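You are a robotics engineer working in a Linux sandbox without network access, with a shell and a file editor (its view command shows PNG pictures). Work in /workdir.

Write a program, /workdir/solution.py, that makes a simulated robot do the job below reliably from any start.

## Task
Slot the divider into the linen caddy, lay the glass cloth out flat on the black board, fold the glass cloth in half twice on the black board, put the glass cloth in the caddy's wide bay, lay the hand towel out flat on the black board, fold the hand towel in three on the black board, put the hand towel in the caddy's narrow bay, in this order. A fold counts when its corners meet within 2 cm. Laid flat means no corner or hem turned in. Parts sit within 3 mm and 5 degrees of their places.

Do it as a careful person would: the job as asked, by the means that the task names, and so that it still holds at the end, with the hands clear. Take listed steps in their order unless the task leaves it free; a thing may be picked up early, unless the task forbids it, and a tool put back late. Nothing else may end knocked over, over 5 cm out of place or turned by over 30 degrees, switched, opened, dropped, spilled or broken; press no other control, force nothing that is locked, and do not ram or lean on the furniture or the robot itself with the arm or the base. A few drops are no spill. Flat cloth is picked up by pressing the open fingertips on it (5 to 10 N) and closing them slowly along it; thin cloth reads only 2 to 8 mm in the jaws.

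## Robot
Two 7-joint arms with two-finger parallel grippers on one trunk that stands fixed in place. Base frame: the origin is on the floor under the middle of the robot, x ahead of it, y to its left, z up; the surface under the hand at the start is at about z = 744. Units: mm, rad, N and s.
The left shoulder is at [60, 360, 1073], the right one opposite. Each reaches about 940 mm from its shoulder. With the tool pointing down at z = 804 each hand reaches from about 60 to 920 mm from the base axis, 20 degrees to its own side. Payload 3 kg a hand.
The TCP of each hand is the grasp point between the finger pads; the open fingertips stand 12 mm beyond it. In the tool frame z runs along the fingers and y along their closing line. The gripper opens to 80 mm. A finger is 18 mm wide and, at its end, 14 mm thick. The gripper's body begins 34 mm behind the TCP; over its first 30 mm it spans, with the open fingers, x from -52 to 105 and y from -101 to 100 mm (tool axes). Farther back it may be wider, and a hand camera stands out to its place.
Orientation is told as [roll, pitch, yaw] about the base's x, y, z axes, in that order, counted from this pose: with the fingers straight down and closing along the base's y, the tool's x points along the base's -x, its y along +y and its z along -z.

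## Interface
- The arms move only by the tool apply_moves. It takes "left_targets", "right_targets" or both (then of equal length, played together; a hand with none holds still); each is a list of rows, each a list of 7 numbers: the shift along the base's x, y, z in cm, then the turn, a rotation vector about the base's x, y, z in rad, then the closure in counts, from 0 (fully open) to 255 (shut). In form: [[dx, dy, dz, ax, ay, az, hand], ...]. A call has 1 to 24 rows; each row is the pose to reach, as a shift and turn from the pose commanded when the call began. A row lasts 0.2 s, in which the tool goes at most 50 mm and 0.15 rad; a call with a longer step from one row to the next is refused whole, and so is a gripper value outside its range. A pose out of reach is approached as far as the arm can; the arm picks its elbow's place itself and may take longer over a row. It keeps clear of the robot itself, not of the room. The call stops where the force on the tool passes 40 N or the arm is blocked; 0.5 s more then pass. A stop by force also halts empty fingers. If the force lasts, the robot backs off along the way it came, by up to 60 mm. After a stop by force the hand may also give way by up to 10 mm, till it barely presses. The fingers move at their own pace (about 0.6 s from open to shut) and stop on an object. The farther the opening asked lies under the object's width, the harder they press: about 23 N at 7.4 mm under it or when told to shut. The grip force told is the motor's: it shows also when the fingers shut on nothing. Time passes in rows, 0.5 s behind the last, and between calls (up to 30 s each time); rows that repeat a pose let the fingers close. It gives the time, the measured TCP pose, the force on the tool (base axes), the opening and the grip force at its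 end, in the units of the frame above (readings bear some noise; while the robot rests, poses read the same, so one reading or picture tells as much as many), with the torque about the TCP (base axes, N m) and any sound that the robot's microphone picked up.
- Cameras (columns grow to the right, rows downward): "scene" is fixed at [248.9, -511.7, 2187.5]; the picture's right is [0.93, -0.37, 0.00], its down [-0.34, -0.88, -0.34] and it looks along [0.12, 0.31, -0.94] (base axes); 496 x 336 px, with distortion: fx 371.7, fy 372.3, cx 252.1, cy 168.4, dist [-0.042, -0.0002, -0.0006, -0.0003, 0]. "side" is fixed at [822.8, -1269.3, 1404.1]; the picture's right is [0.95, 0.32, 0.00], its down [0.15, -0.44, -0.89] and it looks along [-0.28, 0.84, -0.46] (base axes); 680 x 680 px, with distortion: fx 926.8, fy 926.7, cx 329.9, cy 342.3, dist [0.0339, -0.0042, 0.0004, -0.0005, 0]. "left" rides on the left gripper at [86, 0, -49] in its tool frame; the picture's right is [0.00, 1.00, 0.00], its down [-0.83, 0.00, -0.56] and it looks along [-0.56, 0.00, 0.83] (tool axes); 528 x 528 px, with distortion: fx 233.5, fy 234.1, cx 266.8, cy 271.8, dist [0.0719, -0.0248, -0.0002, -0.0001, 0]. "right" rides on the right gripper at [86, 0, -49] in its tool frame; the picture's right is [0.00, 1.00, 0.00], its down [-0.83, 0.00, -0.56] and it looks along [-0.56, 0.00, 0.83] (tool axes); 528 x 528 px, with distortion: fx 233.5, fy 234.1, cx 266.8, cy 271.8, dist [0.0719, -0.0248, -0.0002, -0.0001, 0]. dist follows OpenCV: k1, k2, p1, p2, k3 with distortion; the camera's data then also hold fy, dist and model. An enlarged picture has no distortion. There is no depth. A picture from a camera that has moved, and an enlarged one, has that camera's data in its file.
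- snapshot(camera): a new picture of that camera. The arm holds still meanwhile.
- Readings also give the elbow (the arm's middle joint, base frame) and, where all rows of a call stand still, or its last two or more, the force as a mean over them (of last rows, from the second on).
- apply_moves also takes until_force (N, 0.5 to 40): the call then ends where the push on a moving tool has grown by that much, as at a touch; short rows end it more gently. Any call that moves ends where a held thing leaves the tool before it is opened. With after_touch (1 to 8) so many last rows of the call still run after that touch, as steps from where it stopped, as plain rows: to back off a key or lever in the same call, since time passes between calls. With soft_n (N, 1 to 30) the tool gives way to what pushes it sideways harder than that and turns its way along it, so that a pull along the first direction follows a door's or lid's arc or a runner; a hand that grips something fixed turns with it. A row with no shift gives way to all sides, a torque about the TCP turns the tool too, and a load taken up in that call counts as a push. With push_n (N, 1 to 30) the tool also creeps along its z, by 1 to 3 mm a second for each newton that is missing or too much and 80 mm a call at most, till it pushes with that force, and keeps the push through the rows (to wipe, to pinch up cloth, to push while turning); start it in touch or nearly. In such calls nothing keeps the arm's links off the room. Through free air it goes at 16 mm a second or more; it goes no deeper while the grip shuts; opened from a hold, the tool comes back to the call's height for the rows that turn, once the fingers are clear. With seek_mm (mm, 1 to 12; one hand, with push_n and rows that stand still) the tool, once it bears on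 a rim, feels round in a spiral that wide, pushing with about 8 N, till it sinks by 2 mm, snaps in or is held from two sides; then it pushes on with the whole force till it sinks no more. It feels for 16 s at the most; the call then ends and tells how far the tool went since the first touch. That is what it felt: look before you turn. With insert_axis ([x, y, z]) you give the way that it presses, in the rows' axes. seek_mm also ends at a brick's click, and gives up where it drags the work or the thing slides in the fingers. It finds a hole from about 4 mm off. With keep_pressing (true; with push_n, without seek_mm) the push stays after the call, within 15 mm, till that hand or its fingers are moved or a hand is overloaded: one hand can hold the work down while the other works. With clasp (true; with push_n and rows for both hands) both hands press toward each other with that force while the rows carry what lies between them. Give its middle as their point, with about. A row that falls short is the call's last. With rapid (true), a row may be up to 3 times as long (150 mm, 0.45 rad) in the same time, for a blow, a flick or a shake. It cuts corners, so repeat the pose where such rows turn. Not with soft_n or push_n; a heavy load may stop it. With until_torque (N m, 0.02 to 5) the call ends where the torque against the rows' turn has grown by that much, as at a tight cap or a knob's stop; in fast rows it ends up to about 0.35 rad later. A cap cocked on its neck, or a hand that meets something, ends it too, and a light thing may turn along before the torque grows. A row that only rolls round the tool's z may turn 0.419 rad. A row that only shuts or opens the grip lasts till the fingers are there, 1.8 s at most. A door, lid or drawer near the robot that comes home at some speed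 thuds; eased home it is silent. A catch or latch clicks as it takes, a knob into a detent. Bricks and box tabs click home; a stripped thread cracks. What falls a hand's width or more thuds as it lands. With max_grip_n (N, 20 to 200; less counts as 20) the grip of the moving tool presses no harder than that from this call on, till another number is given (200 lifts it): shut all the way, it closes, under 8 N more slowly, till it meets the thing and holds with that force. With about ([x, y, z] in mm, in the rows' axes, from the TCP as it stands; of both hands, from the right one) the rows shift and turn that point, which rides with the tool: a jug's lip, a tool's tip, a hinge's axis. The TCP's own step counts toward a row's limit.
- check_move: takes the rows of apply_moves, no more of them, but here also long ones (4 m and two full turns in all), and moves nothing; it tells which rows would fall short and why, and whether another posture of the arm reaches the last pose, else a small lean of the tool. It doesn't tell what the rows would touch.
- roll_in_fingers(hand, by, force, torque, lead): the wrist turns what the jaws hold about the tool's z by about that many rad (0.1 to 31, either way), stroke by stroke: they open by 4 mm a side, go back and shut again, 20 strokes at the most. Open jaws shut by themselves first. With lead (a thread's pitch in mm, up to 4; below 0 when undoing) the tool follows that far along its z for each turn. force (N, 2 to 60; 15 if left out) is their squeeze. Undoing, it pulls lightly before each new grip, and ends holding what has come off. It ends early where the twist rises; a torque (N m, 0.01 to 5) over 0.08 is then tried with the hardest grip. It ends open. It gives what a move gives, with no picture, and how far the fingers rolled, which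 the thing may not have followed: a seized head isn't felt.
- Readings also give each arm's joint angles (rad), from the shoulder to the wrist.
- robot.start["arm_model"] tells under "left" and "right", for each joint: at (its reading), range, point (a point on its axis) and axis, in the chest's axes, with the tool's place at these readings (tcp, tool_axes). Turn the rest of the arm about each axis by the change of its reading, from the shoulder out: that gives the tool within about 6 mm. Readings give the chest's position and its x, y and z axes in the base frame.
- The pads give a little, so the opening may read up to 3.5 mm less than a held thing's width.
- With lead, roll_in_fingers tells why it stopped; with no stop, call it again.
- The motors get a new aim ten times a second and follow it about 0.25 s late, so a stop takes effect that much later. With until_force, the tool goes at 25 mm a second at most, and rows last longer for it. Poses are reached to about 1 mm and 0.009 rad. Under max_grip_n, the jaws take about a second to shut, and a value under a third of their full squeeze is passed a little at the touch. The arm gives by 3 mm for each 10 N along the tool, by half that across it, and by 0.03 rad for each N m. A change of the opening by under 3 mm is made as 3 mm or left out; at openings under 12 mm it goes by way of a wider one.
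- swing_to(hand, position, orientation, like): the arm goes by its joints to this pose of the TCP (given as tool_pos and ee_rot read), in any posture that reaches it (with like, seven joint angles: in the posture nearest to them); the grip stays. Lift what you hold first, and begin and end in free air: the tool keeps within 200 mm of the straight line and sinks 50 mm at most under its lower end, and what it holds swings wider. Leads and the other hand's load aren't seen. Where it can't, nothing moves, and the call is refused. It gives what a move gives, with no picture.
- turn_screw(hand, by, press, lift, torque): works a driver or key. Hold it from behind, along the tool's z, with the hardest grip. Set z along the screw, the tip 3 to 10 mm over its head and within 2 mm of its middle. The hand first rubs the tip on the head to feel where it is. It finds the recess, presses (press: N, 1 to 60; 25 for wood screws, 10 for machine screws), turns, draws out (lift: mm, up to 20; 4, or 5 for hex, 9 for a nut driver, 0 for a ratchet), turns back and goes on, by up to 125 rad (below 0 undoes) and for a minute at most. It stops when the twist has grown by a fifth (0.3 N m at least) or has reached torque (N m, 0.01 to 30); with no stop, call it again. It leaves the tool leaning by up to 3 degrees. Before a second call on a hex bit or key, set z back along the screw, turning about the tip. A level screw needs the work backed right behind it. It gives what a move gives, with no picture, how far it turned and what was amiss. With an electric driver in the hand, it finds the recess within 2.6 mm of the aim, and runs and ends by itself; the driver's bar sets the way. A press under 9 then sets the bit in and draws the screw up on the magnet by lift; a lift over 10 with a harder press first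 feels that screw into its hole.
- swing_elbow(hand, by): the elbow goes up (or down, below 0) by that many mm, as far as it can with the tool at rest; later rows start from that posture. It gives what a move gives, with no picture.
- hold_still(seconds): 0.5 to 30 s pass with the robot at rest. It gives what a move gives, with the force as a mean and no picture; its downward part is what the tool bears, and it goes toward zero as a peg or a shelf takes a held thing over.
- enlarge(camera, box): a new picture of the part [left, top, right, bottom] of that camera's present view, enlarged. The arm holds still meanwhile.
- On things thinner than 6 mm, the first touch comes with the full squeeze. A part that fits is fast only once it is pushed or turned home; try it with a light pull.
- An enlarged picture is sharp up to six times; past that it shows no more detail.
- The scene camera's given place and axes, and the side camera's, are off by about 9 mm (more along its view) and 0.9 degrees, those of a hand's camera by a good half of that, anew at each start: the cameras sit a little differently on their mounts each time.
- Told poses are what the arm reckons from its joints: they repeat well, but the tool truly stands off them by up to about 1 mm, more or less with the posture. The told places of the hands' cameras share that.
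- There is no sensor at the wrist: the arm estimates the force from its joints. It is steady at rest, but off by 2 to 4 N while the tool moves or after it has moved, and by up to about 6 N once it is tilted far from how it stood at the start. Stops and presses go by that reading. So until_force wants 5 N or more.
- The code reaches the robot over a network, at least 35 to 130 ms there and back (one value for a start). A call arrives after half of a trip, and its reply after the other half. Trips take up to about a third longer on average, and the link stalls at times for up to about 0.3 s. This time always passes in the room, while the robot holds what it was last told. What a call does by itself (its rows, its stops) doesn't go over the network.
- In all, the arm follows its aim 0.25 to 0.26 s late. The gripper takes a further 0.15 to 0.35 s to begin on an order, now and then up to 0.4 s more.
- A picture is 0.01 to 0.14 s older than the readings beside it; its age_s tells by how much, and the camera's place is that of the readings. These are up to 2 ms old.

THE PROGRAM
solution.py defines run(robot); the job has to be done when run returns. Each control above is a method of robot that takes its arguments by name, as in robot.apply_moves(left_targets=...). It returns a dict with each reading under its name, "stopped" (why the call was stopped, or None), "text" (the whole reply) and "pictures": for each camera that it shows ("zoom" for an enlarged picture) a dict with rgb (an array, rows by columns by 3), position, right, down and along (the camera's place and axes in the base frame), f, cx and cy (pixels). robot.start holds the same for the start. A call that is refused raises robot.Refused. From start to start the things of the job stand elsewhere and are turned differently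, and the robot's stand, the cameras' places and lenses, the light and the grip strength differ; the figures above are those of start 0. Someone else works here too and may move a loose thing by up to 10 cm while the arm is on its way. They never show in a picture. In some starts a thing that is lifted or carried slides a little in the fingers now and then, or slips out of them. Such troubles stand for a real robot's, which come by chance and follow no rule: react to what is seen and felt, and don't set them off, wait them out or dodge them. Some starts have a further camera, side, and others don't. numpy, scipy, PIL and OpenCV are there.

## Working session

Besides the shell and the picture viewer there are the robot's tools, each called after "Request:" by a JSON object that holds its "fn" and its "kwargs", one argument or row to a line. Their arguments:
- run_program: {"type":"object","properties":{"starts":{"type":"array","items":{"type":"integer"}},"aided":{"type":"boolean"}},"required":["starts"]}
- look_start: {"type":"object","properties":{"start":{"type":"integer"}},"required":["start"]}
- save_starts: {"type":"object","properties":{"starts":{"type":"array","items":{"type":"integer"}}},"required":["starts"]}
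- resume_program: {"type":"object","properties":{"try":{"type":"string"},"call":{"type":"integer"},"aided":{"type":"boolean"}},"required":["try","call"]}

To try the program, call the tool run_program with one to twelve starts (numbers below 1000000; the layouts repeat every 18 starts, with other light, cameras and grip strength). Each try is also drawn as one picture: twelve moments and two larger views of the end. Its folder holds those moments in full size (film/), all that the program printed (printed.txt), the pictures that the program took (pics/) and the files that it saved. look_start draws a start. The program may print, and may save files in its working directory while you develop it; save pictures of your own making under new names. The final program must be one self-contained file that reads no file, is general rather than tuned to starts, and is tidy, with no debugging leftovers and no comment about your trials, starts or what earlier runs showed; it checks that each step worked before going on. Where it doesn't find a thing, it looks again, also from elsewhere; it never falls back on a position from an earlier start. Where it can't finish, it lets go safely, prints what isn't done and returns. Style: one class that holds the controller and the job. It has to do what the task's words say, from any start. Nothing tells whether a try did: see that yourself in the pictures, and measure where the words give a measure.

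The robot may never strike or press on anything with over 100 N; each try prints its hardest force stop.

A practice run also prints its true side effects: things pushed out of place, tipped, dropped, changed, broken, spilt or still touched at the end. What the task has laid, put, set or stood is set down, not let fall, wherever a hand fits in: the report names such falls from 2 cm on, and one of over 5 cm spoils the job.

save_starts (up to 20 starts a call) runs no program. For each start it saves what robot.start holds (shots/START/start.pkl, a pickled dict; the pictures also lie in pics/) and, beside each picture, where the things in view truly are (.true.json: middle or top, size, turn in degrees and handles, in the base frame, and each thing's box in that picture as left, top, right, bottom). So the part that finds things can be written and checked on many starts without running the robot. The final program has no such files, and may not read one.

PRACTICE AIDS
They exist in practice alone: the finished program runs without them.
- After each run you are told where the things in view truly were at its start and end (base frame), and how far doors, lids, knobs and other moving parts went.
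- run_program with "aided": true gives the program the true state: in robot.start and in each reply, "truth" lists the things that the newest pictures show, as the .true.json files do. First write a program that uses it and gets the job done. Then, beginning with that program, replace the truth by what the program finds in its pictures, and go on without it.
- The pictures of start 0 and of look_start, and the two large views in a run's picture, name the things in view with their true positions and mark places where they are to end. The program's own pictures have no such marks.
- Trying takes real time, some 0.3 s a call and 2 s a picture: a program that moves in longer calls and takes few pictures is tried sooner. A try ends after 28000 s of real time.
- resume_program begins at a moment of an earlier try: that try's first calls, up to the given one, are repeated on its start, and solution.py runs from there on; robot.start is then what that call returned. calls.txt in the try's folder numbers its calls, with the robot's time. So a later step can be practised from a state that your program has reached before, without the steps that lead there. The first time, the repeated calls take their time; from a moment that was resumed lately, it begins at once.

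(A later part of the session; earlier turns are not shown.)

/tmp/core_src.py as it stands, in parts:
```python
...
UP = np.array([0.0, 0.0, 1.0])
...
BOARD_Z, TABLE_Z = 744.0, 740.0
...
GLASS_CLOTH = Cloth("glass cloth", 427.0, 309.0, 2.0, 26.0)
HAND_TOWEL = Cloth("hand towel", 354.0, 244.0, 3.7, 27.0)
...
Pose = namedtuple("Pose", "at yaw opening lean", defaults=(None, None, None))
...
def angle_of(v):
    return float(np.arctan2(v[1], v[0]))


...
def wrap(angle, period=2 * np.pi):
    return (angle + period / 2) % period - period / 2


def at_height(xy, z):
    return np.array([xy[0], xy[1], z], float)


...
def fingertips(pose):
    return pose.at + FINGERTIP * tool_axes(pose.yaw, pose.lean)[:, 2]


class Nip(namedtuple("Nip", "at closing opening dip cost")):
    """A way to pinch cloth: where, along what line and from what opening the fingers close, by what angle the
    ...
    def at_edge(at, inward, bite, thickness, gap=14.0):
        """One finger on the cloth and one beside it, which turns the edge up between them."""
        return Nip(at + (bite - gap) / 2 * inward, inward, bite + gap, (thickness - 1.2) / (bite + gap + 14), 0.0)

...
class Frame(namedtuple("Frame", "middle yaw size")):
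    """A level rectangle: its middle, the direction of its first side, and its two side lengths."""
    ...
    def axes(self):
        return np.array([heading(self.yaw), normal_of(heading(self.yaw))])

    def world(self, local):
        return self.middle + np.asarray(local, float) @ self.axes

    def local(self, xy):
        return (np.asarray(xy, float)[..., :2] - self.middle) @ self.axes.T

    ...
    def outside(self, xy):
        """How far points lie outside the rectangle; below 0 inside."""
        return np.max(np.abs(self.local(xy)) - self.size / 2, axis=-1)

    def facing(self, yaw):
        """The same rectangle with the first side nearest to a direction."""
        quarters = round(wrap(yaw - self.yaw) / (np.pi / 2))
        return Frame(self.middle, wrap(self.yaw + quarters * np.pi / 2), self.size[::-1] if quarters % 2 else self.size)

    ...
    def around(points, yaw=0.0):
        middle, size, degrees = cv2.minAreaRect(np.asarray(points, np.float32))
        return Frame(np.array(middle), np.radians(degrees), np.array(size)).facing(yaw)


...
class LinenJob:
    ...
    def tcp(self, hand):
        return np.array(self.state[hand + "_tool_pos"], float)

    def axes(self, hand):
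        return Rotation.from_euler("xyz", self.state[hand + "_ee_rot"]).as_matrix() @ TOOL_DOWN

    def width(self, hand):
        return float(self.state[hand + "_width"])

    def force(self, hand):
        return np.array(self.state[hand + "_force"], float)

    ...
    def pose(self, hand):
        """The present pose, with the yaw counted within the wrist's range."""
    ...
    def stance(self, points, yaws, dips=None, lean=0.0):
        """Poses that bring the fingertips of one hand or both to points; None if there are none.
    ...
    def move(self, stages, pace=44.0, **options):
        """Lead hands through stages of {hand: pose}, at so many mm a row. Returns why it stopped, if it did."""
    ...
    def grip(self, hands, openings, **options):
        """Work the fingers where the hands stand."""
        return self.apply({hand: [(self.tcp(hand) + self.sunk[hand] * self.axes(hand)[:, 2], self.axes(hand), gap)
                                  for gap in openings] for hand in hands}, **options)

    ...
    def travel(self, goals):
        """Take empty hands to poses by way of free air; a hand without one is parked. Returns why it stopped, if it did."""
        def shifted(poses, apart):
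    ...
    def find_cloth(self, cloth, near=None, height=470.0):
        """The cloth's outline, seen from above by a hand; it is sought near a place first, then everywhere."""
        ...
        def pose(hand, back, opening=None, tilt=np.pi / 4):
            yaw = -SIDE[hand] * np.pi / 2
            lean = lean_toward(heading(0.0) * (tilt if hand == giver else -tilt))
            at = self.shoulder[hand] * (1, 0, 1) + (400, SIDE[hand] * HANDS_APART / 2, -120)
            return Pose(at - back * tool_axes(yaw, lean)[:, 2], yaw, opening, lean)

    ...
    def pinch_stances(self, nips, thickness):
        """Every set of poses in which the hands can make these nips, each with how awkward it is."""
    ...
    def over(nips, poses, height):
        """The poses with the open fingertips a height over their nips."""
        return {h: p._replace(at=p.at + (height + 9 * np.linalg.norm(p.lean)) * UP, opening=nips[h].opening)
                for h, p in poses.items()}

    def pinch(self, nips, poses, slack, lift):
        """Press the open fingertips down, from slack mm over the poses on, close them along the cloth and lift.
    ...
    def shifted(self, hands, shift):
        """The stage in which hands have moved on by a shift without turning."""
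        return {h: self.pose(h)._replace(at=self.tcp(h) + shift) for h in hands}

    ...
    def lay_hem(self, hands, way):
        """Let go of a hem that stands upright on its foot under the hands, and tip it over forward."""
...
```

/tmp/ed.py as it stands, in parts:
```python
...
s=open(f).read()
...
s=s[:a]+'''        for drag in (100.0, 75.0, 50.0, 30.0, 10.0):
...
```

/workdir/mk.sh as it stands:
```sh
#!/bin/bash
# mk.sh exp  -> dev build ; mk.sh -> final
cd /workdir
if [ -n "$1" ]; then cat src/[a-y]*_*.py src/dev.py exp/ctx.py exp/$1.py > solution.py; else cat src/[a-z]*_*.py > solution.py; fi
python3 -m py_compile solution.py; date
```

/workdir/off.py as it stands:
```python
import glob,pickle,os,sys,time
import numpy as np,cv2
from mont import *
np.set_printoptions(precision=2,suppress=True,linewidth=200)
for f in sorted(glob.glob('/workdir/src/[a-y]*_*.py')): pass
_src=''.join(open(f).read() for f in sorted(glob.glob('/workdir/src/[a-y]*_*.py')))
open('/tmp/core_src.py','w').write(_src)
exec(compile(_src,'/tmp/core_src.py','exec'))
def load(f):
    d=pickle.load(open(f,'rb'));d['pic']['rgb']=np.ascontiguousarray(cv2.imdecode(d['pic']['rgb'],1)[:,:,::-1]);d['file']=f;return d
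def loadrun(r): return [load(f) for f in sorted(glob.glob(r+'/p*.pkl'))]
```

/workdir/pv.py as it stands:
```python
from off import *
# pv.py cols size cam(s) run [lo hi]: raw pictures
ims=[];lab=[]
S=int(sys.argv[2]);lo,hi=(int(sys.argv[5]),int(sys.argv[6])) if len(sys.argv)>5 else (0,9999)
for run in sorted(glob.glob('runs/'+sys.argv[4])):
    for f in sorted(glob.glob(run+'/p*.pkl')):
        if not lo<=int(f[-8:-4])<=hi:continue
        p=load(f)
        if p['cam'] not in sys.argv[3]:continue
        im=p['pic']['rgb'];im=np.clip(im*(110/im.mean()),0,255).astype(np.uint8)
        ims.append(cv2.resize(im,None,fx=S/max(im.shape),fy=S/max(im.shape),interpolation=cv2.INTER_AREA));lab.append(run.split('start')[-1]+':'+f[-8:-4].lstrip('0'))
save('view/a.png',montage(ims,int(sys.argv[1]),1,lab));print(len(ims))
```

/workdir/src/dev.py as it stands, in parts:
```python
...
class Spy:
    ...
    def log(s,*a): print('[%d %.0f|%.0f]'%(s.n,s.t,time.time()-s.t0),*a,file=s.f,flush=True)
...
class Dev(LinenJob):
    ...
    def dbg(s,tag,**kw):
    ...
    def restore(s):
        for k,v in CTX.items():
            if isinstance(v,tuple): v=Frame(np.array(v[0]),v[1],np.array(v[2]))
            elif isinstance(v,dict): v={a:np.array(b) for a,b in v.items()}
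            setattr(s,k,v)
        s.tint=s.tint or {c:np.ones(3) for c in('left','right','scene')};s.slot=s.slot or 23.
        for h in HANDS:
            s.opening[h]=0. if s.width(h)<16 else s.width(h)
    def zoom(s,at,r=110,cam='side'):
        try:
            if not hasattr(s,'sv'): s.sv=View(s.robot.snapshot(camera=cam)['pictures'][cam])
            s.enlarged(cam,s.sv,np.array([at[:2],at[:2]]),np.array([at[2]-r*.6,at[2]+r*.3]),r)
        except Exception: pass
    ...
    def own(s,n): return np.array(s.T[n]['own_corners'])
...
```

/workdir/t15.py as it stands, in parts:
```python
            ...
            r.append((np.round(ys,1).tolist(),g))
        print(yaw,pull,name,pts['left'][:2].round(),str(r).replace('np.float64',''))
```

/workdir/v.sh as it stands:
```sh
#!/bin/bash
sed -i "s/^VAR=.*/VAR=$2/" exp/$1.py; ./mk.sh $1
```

View /workdir/view/a.png

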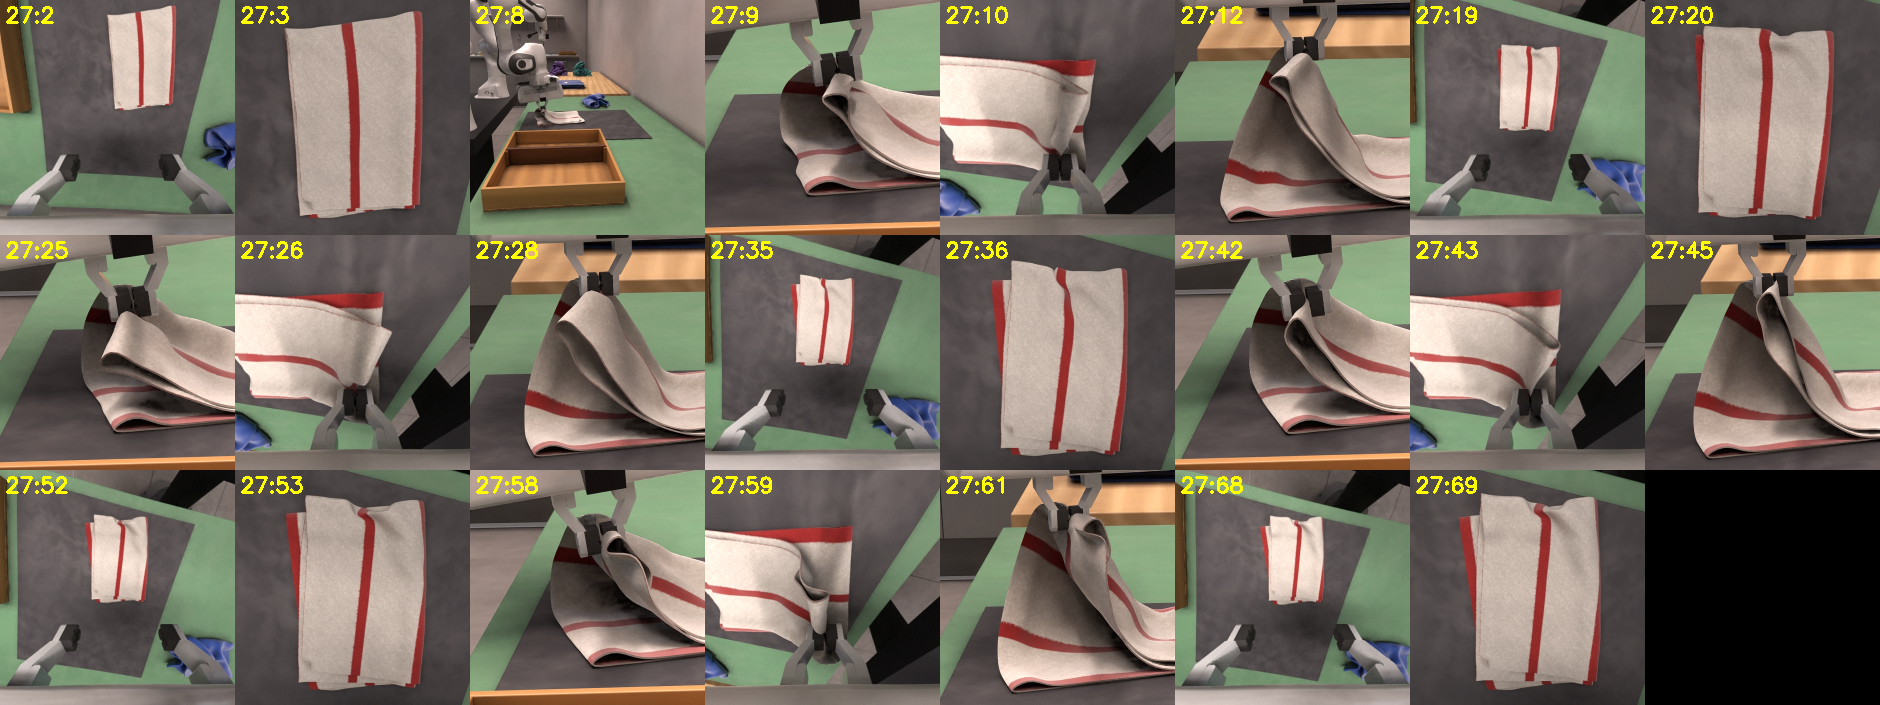

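```bash
cd /workdir && cat > exp/e18.py <<'EOF'
VAR=0
class Exp(Dev):
    fine=False;watch=['right']
    def packet(s,c,near):
        o=s.find_cloth(c,near,300.);P=Frame.around(o.points);P=P.facing(P.yaw+np.pi/2*np.argmax(P.size));s.dbg('look',outline=o.points,size=P.size)
        k=P.local(s.own(c.name).mean(0));out=P.axes[0]*np.sign(k[0])
        loc=P.local(o.points);return P,out,P.middle+out*(loc[np.abs(loc[:,1])<12,0]*np.sign(k[0])).max()
    def main(s):
        global PINCH_PUSH
        s.restore();c=(GLASS_CLOTH,HAND_TOWEL)[VAR//100];s.cur=c.name;h='right';v=VAR%100
        trials=[[(60,6,.045,9)]*4,[(30,22,.09,7),(30,22,.11,7),(26,18,.12,7)]][v];near=s.board.middle
        for bite,gap,dip,PINCH_PUSH in trials:
            P,out,edge=s.packet(c,near);near=P.middle
            if v==1:
                goal=s.board.world((-110,228));way=s.board.axes[1];swing=wrap(angle_of(way)-angle_of(out));mid=goal-way*np.linalg.norm(edge-P.middle)
                nips={h:Nip(P.middle,-out,80.,0.,0.)};poses=min(s.pinch_stances(nips,4.),key=lambda o:abs(o[1][h].yaw+swing/2-.6))[1];yaw=poses[h].yaw
                s.travel(s.over(nips,poses,70));s.move([s.over(nips,poses,8)],30.)
                s.grip([h],[80.]*6,push_n=3.);s.log('pressed',fingertips(s.pose(h)),s.force(h))
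                s.move([{h:Pose(at_height(mid,s.tcp(h)[2]-.5),yaw+swing,80.,np.zeros(3))}],20.);s.log('slid',fingertips(s.pose(h)),s.force(h))
                s.move([s.shifted([h],100*UP)]);P,out,edge=s.packet(c,mid);near=mid;s.log('overhang',s.board.outside(edge))
            nip=Nip.at_edge(edge,-out,bite,0,gap)._replace(dip=dip);nips={h:nip}
            poses=min(s.pinch_stances(nips,4.),key=lambda o:abs(o[1][h].yaw-.3))[1];yaw=poses[h].yaw
            s.travel(s.over(nips,poses,70));s.log('TRIAL',bite,gap,dip,PINCH_PUSH)
            if not s.pinch(nips,poses,7.,at_height(-16*out,50)): continue
            s.zoom(s.tcp(h)-[0,0,30],75);s.robot.snapshot(camera=h);s.dbg('see',w=s.width(h))
            S=lambda a,z,**k:{h:s.stance({h:at_height(nip.at+a*out,BOARD_Z+z)},{h:yaw})[h]._replace(**k)}
            s.move([S(-60,110)],25.);s.dbg('see',w=s.width(h))
            if v==0:
                s.move([S(10,8)],20.);s.grip([h],[0,0,0],push_n=3.);s.zoom(s.tcp(h),75);z=fingertips(s.pose(h))[2]-BOARD_Z-.5
                s.move([S(10-d/2,z,opening=7+d) for d in(12,24,36,48,60)],20.);s.zoom(s.tcp(h),75);s.move([s.shifted([h],100*UP)])
            else:
                s.move([S(-20,22)],20.);s.lay_hem([h],out)
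        s.find_cloth(c,P.middle,300.);s.dbg('end')
EOF
./v.sh e18 0
```

```text
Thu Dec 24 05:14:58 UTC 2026
```

Request:
{"fn": "resume_program", "kwargs": {
  "try": "029_start27",
  "call": 185,
  "aided": true
}}

```text
start 27: the program ran to its end; ended at 382 s after 70 calls; force stops 0; side effects: none; picture: runs/038_start27/film.png
truly, at the start (base frame, mm): divider middle [741.0, -730.0, 766.0], turned 18.0 degrees; glass cloth middle [471.0, 39.0, 774.0], its own corners [[492.0, 18.0, 741.0], [493.0, -76.0, 757.0], [534.0, 0.0, 755.0], [405.0, 177.0, 741.0]], 16% lying open; black board top [575.0, -322.0, 744.0], turned -90.0 degrees; caddy's wide bay top [480.0, -836.0, 746.0], turned -90.0 degrees; hand towel middle [689.0, 56.0, 761.0], its own corners [[715.0, 52.0, 743.0], [744.0, -43.0, 765.0], [772.0, 33.0, 761.0], [710.0, 181.0, 746.0]], 31% lying open; caddy's narrow bay top [480.0, -651.0, 746.0], turned -90.0 degrees; linen caddy middle [480.0, -755.0, 767.0], turned -90.0 degrees
truly, at the end (base frame, mm): divider middle [479.0, -733.0, 772.0], turned 90.0 degrees; glass cloth middle [487.0, -273.0, 749.0], its own corners [[609.0, -295.0, 745.0], [583.0, -312.0, 762.0], [612.0, -309.0, 746.0], [609.0, -299.0, 745.0]], 26% lying open; black board top [575.0, -322.0, 744.0], turned -90.0 degrees; caddy's wide bay top [478.0, -836.0, 746.0], turned -90.0 degrees; hand towel middle [689.0, 56.0, 761.0], its own corners [[715.0, 52.0, 743.0], [744.0, -43.0, 765.0], [772.0, 33.0, 761.0], [710.0, 181.0, 746.0]], 31% lying open; caddy's narrow bay top [478.0, -651.0, 746.0], turned -90.0 degrees
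```

```bash
cd /workdir && ./v.sh e18 1
```

```text
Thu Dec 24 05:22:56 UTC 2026
```

Request:
{"fn": "resume_program", "kwargs": {
  "try": "029_start27",
  "call": 185,
  "aided": true
}}

```text
start 27: the program ran to its end; ended at 398 s after 81 calls; force stops 0; side effects: none; picture: runs/039_start27/film.png
truly, at the start (base frame, mm): divider middle [741.0, -730.0, 766.0], turned 18.0 degrees; glass cloth middle [471.0, 39.0, 774.0], its own corners [[492.0, 18.0, 741.0], [493.0, -76.0, 757.0], [534.0, 0.0, 755.0], [405.0, 177.0, 741.0]], 16% lying open; black board top [575.0, -322.0, 744.0], turned -90.0 degrees; caddy's wide bay top [480.0, -836.0, 746.0], turned -90.0 degrees; hand towel middle [689.0, 56.0, 761.0], its own corners [[715.0, 52.0, 743.0], [744.0, -43.0, 765.0], [772.0, 33.0, 761.0], [710.0, 181.0, 746.0]], 31% lying open; caddy's narrow bay top [480.0, -651.0, 746.0], turned -90.0 degrees; linen caddy middle [480.0, -755.0, 767.0], turned -90.0 degrees
truly, at the end (base frame, mm): divider middle [479.0, -733.0, 772.0], turned 90.0 degrees; glass cloth middle [537.0, -253.0, 747.0], its own corners [[653.0, -303.0, 745.0], [636.0, -301.0, 759.0], [651.0, -318.0, 752.0], [651.0, -310.0, 745.0]], 26% lying open; black board top [575.0, -322.0, 744.0], turned -90.0 degrees; caddy's wide bay top [478.0, -836.0, 746.0], turned -90.0 degrees; hand towel middle [689.0, 56.0, 761.0], its own corners [[715.0, 52.0, 743.0], [744.0, -43.0, 765.0], [772.0, 33.0, 761.0], [710.0, 181.0, 746.0]], 31% lying open; caddy's narrow bay top [478.0, -651.0, 746.0], turned -90.0 degrees
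```

```bash
cd /workdir && cat runs/03[89]_start27/log.txt | sed 's/np.float64//g' | cut -c1-170; python3 pv.py 10 190 right,side,left '03[89]*'
```

```text
[3 305|6] DBG look {'size': array([227.7, 169.7])} [[610, -315, 745], [587, -317, 759], [607, -330, 752], [610, -316, 746]] 0.26
[4 308|9] TRIAL 60 6 0.045 9
[6 314|40] pinched [('right', True, (3.0083089971298023), 8.8, 41.8, (10.1))]
[7 315|48] lifted [7.3]
[10 315|56] DBG see {'w': 7.3} [[590, -312, 780], [577, -310, 825], [592, -322, 816], [586, -309, 807]] 0.21
[11 317|64] DBG see {'w': 7.3} [[548, -321, 841], [533, -319, 884], [547, -332, 874], [542, -318, 865]] 0.16
[22 326|117] DBG look {'size': array([223.6, 165.3])} [[638, -303, 745], [621, -308, 761], [637, -317, 747], [635, -300, 747]] 0.26
[23 329|119] TRIAL 60 6 0.045 9
[25 334|142] pinched [('right', True, (2.9074451907962384), 6.3, 30.9, (10.5))]
[26 334|150] lifted [5.9]
[28 334|155] DBG see {'w': 5.9} [[615, -286, 798], [586, -308, 829], [616, -314, 824], [612, -302, 814]] 0.2
[29 336|165] DBG see {'w': 5.9} [[571, -295, 858], [542, -317, 888], [572, -323, 883], [568, -311, 873]] 0.15
[38 345|217] DBG look {'size': array([227.3, 162.6])} [[638, -287, 745], [614, -305, 766], [641, -307, 746], [638, -293, 745]] 0.25
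[39 348|220] TRIAL 60 6 0.045 9
[41 352|243] pinched [('right', True, (2.911614126072891), 6.6, 25.2, (9.7))]
[42 354|254] lifted [6.3]
[44 354|259] DBG see {'w': 6.3} [[621, -282, 789], [585, -310, 818], [622, -307, 829], [622, -291, 812]] 0.21
[45 355|268] DBG see {'w': 5.9} [[578, -295, 851], [530, -323, 874], [576, -322, 890], [577, -305, 872]] 0.15
[54 363|313] DBG look {'size': array([228. , 163.8])} [[630, -290, 745], [602, -305, 764], [634, -306, 745], [631, -294, 745]] 0.26
[55 366|315] TRIAL 60 6 0.045 9
[57 371|338] pinched [('right', True, (3.0086869401483227), 5.9, 30.4, (9.3))]
[58 372|345] lifted [5.9]
[60 372|350] DBG see {'w': 5.9} [[610, -283, 795], [575, -314, 816], [603, -315, 834], [610, -285, 799]] 0.21
[61 373|359] DBG see {'w': 5.9} [[568, -296, 856], [526, -328, 874], [558, -330, 893], [568, -300, 860]] 0.15
[70 382|409] DBG end {} [[609, -295, 745], [583, -312, 762], [612, -309, 746], [609, -299, 745]] 0.26
[70 382|409] END
[3 305|5] DBG look {'size': array([227.7, 169.7])} [[610, -315, 745], [587, -317, 759], [607, -330, 752], [610, -316, 746]] 0.26
[6 311|17] pressed [ 488.5 -266.6  750.1] [-0.9 -0.2  0.7]
[7 314|32] slid [ 464.5 -206.5  750.8] [-0.5 -0.8 -2.2]
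[11 316|40] DBG look {'size': array([229.4, 165.9])} [[610, -315, 745], [587, -313, 759], [608, -327, 753], [610, -316, 746]] 0.27
[11 316|40] overhang -145.8637583855965
[12 318|42] TRIAL 30 22 0.09 7
[14 322|58] pinched [('right', True, (4.644444301417138), 3.1, 42.1, (6.9))]
[15 323|65] lifted [3.1]
[18 323|72] DBG see {'w': 3.1} [[626, -310, 745], [572, -314, 804], [583, -330, 810], [596, -317, 809]] 0.25
[19 325|79] DBG see {'w': 3.1} [[626, -309, 745], [527, -318, 857], [528, -334, 862], [549, -324, 866]] 0.23
[29 334|115] DBG look {'size': array([225.2, 165.7])} [[626, -310, 745], [606, -309, 759], [623, -323, 753], [624, -313, 746]] 0.26
[32 340|123] pressed [ 504.9 -260.1  752.7] [-1.1  0.5  0.7]
[33 343|131] slid [ 463.9 -204.9  753.5] [-1.6  1.4  0.2]
[39 347|139] DBG look {'size': array([225.2, 165.8])} [[626, -310, 745], [606, -309, 759], [623, -323, 753], [624, -313, 746]] 0.26
[39 347|139] overhang -140.99697764340604
[40 350|142] TRIAL 30 22 0.11 7
[42 354|151] pinched [('right', True, (6.766089247018044), 3.8, 41.7, (8.9))]
[43 355|155] lifted [3.8]
[45 355|158] DBG see {'w': 3.8} [[611, -309, 803], [588, -310, 808], [598, -325, 817], [609, -314, 812]] 0.24
[46 356|163] DBG see {'w': 3.8} [[565, -315, 860], [536, -314, 858], [536, -328, 867], [554, -321, 870]] 0.19
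[56 366|188] DBG look {'size': array([224.5, 165.2])} [[640, -307, 745], [622, -308, 760], [638, -323, 753], [638, -314, 745]] 0.26
[59 372|195] pressed [ 520.2 -258.9  749.4] [-1.1 -1.2  0.9]
[60 375|203] slid [ 464.1 -203.   750.5] [ 0.8  0.  -0.4]
[66 380|211] DBG look {'size': array([224.3, 165.7])} [[640, -307, 745], [621, -304, 760], [637, -321, 752], [638, -314, 745]] 0.26
[66 380|211] overhang -138.12911971319136
[67 382|213] TRIAL 26 18 0.12 7
[69 386|222] pinched [('right', True, (3.8863499813796807), 4.2, 41.7, (7.9))]
[70 388|227] lifted [4.2]
[72 388|230] DBG see {'w': 4.2} [[630, -308, 802], [606, -306, 803], [619, -324, 806], [631, -315, 801]] 0.23
[73 389|234] DBG see {'w': 4.2} [[586, -315, 861], [563, -311, 855], [568, -330, 860], [588, -321, 861]] 0.18
[81 397|256] DBG end {} [[653, -303, 745], [636, -301, 759], [651, -318, 752], [651, -310, 745]] 0.26
[81 397|256] END
53
```

View /workdir/view/a.png

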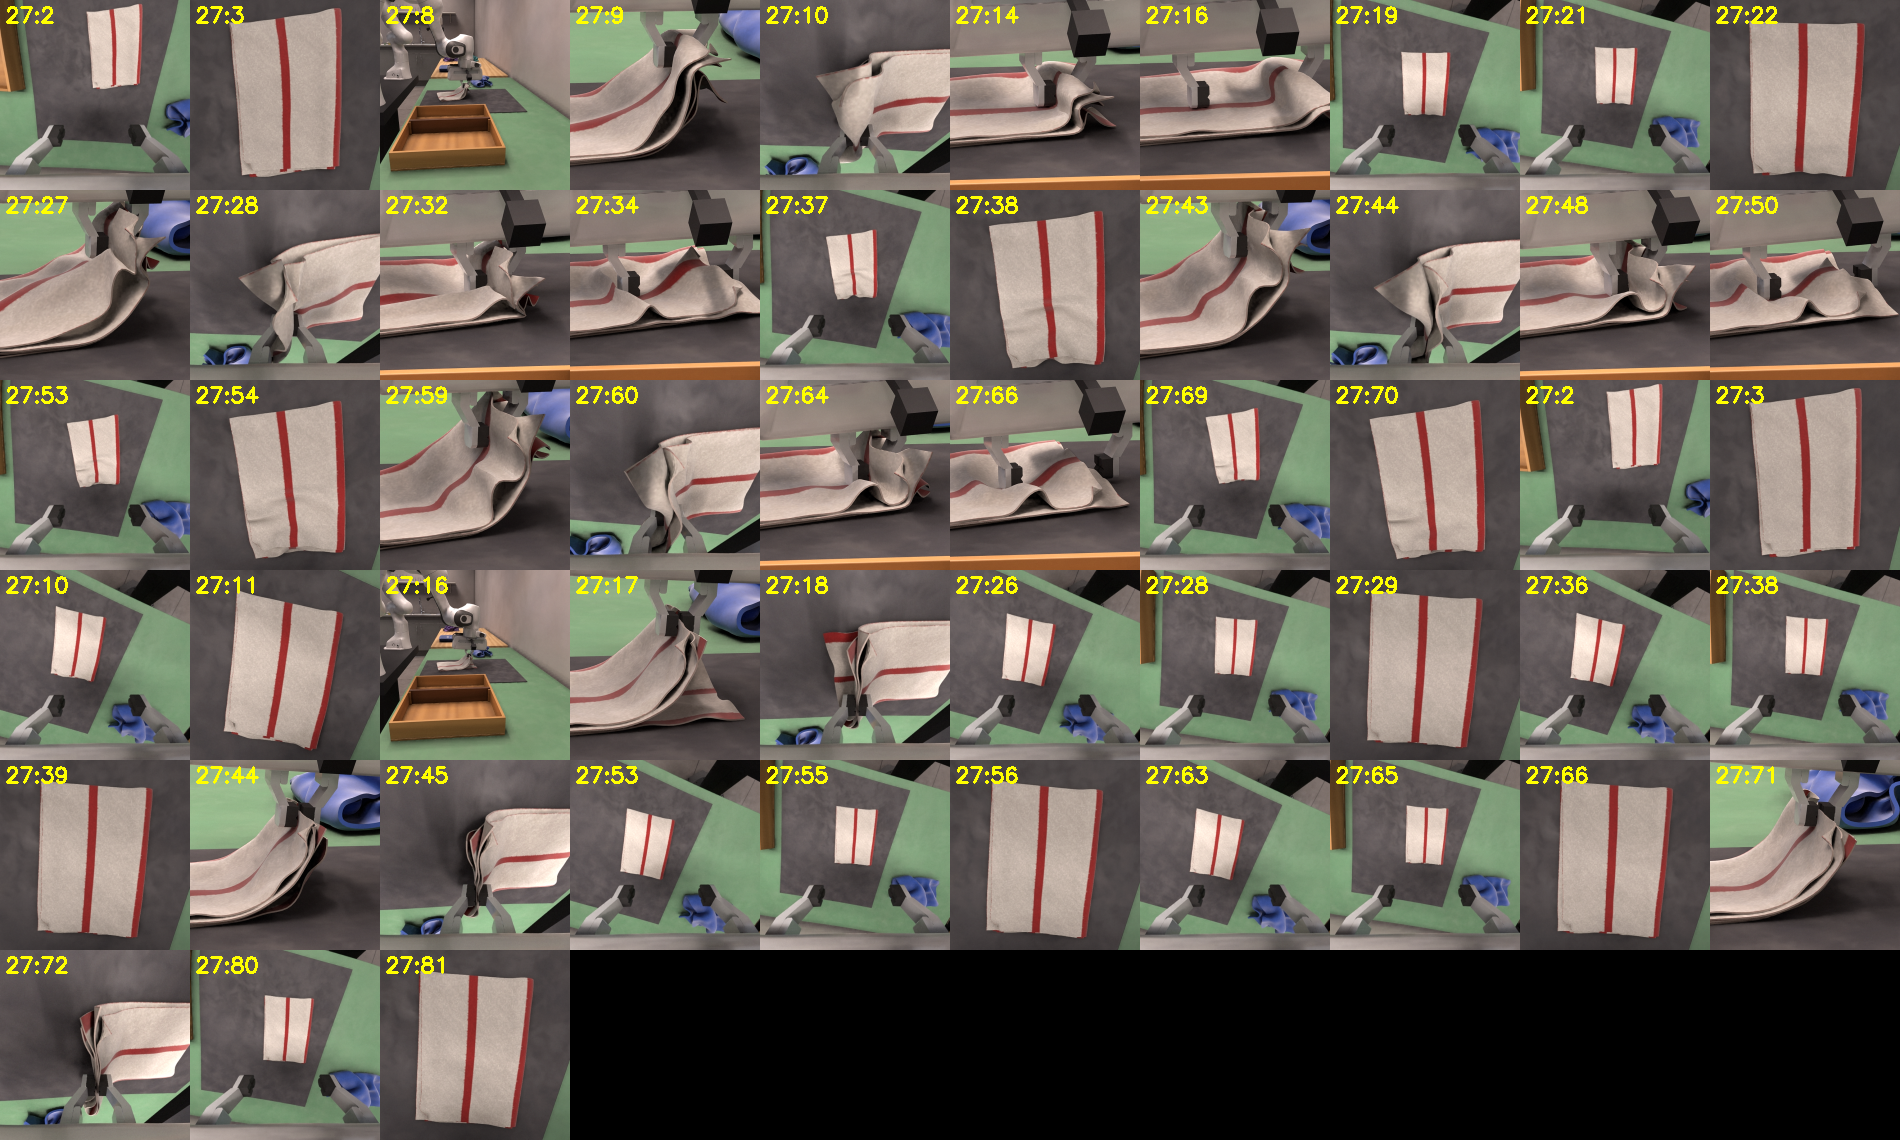

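```bash
cd /workdir && sed 's/np.float64//g; s/array//g' runs/029_start27/log.txt | grep -v 'first fold' | sed -E "s/\{'nips.*\}\} //" | cut -c1-330; cat exp/e15.py; python3 pv.py 8 235 right,side,left '029*'
```

```text
[6 253|8] DBG fold hover {} [[813, -419, 748], [733, -127, 754], [314, -227, 746], [399, -531, 747]] 1.0
[8 257|14] pinched [('left', True, (1.603131792322074), 2.1, 41.9, (6.9)), ('right', True, (3.4332551394571738), 1.8, 41.8, (7.7))]
[9 257|16] lifted [2.1, 1.8]
[12 261|28] DBG fold top {'seen': [[10.0, 3.5], [9.5, 5.0]], 'far': {'left': ([ 563.1, -161.9,  746. ]), 'right': ([ 647.7, -461.9,  746. ])}, 'way': ([1. , 0.3]), 'across': ([-0.3,  1. ])} [[649, -454, 748], [567, -162, 754], [365, -218, 944], [447, -507, 947]] 0.53
[15 264|38] DBG fold top {'seen': [[-4.0, 0.0], [-2.0, 3.0]], 'far': {'left': ([ 571.7, -155.3,  746. ]), 'right': ([ 655.8, -455.4,  746. ])}, 'way': ([1. , 0.3]), 'across': ([-0.3,  1. ])} [[649, -454, 748], [567, -162, 754], [532, -171, 786], [612, -458, 790]] 0.5
[16 266|41] DBG fold down {'at': [([ 543.2, -173.2,  763.5]), ([ 622.2, -450. ,  764. ])], 'way': ([1. , 0.3]), 'w': [2.1, 1.8]} [[650, -452, 748], [567, -162, 755], [541, -165, 772], [623, -453, 776]] 0.51
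[18 267|45] DBG tilted {} [[651, -453, 748], [569, -162, 755], [553, -162, 768], [635, -451, 772]] 0.5
[20 269|50] DBG opened {} [[651, -453, 745], [569, -162, 755], [561, -167, 774], [643, -450, 768]] 0.5
[22 270|53] DBG stroked {} [[651, -453, 745], [571, -156, 745], [582, -161, 762], [651, -454, 747]] 0.51
[26 274|61] untwist right -33.921368643982724 [2.258, -0.15, -2.175, 1.97, -0.099, 1.442, 0.089]
[27 280|65] untwisted [0.112, 0.087, -0.068, 1.972, 0.009, 1.433, -0.007]
[27 280|65] DBG look {'sides': ([215.1, 312.8, 220.2, 325.3]), 'blunt': 4.68} [[651, -453, 746], [571, -157, 746], [582, -158, 750], [651, -453, 748]] 0.51
[28 283|68] DBG fold hover {} [[651, -453, 746], [571, -157, 746], [582, -158, 750], [651, -453, 748]] 0.51
[30 287|78] pinched [('left', True, (2.415050807734019), 2.4, 41.6, (6.8)), ('right', True, (2.4132755338280276), 2.4, 41.3, (11.5))]
[31 288|80] lifted [2.4, 2.4]
[34 290|100] DBG fold top {'seen': [[15.0, -11.0], [3.0, -12.0]], 'far': {'left': ([ 614.6, -288.9,  749. ]), 'right': ([ 407.1, -345.7,  749. ])}, 'way': ([ 0.2, -1. ]), 'across': ([1. , 0.2])} [[605, -301, 746], [553, -139, 887], [575, -135, 902], [605, -301, 747]] 0.29
[37 293|120] DBG fold top {'seen': [[-1.0, 2.5], [1.0, -1.0]], 'far': {'left': ([ 606.7, -306.1,  749. ]), 'right': ([ 396.6, -351.2,  749. ])}, 'way': ([ 0.2, -1. ]), 'across': ([1. , 0.2])} [[605, -301, 746], [572, -263, 781], [592, -257, 796], [605, -301, 748]] 0.26
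[38 294|129] DBG fold down {'at': [([ 582.2, -274.9,  767.6]), ([ 406.7, -313.1,  768.4])], 'way': ([ 0.2, -1. ]), 'w': [2.4, 2.4]} [[606, -301, 745], [576, -276, 766], [595, -270, 782], [606, -301, 747]] 0.26
[40 295|138] DBG tilted {} [[609, -307, 745], [578, -288, 761], [597, -281, 778], [608, -308, 746]] 0.26
[42 296|148] DBG opened {} [[608, -307, 746], [575, -285, 769], [592, -283, 782], [608, -307, 747]] 0.26
[44 297|156] DBG stroked {} [[611, -315, 745], [578, -301, 767], [593, -299, 777], [610, -316, 746]] 0.26
[48 303|170] DBG look {'sides': ([159.1, 216.2, 162.9, 229.7]), 'blunt': 6.27} [[610, -315, 745], [587, -317, 759], [607, -330, 752], [610, -316, 746]] 0.26
[48 303|170] END
VAR=1
class Exp(Dev):
    fine=True
    def main(s):
        s.restore();c=(GLASS_CLOTH,HAND_TOWEL)[VAR//10];s.cur=c.name
        o=s.find_cloth(c,s.board.middle);C=o.corners(s.board.yaw)[0]
        p=s.plan_first_fold(c,C) if VAR%10==0 else s.plan_fold(c,C,3,0.,1,[175.])
        s.fold(c,p,c.layer)
        o,C=s.measure(c,p.after);q=s.plan_second_fold(c,C);s.fold(c,q,2.5*c.layer)
        s.measure(c,q.after)
21
```

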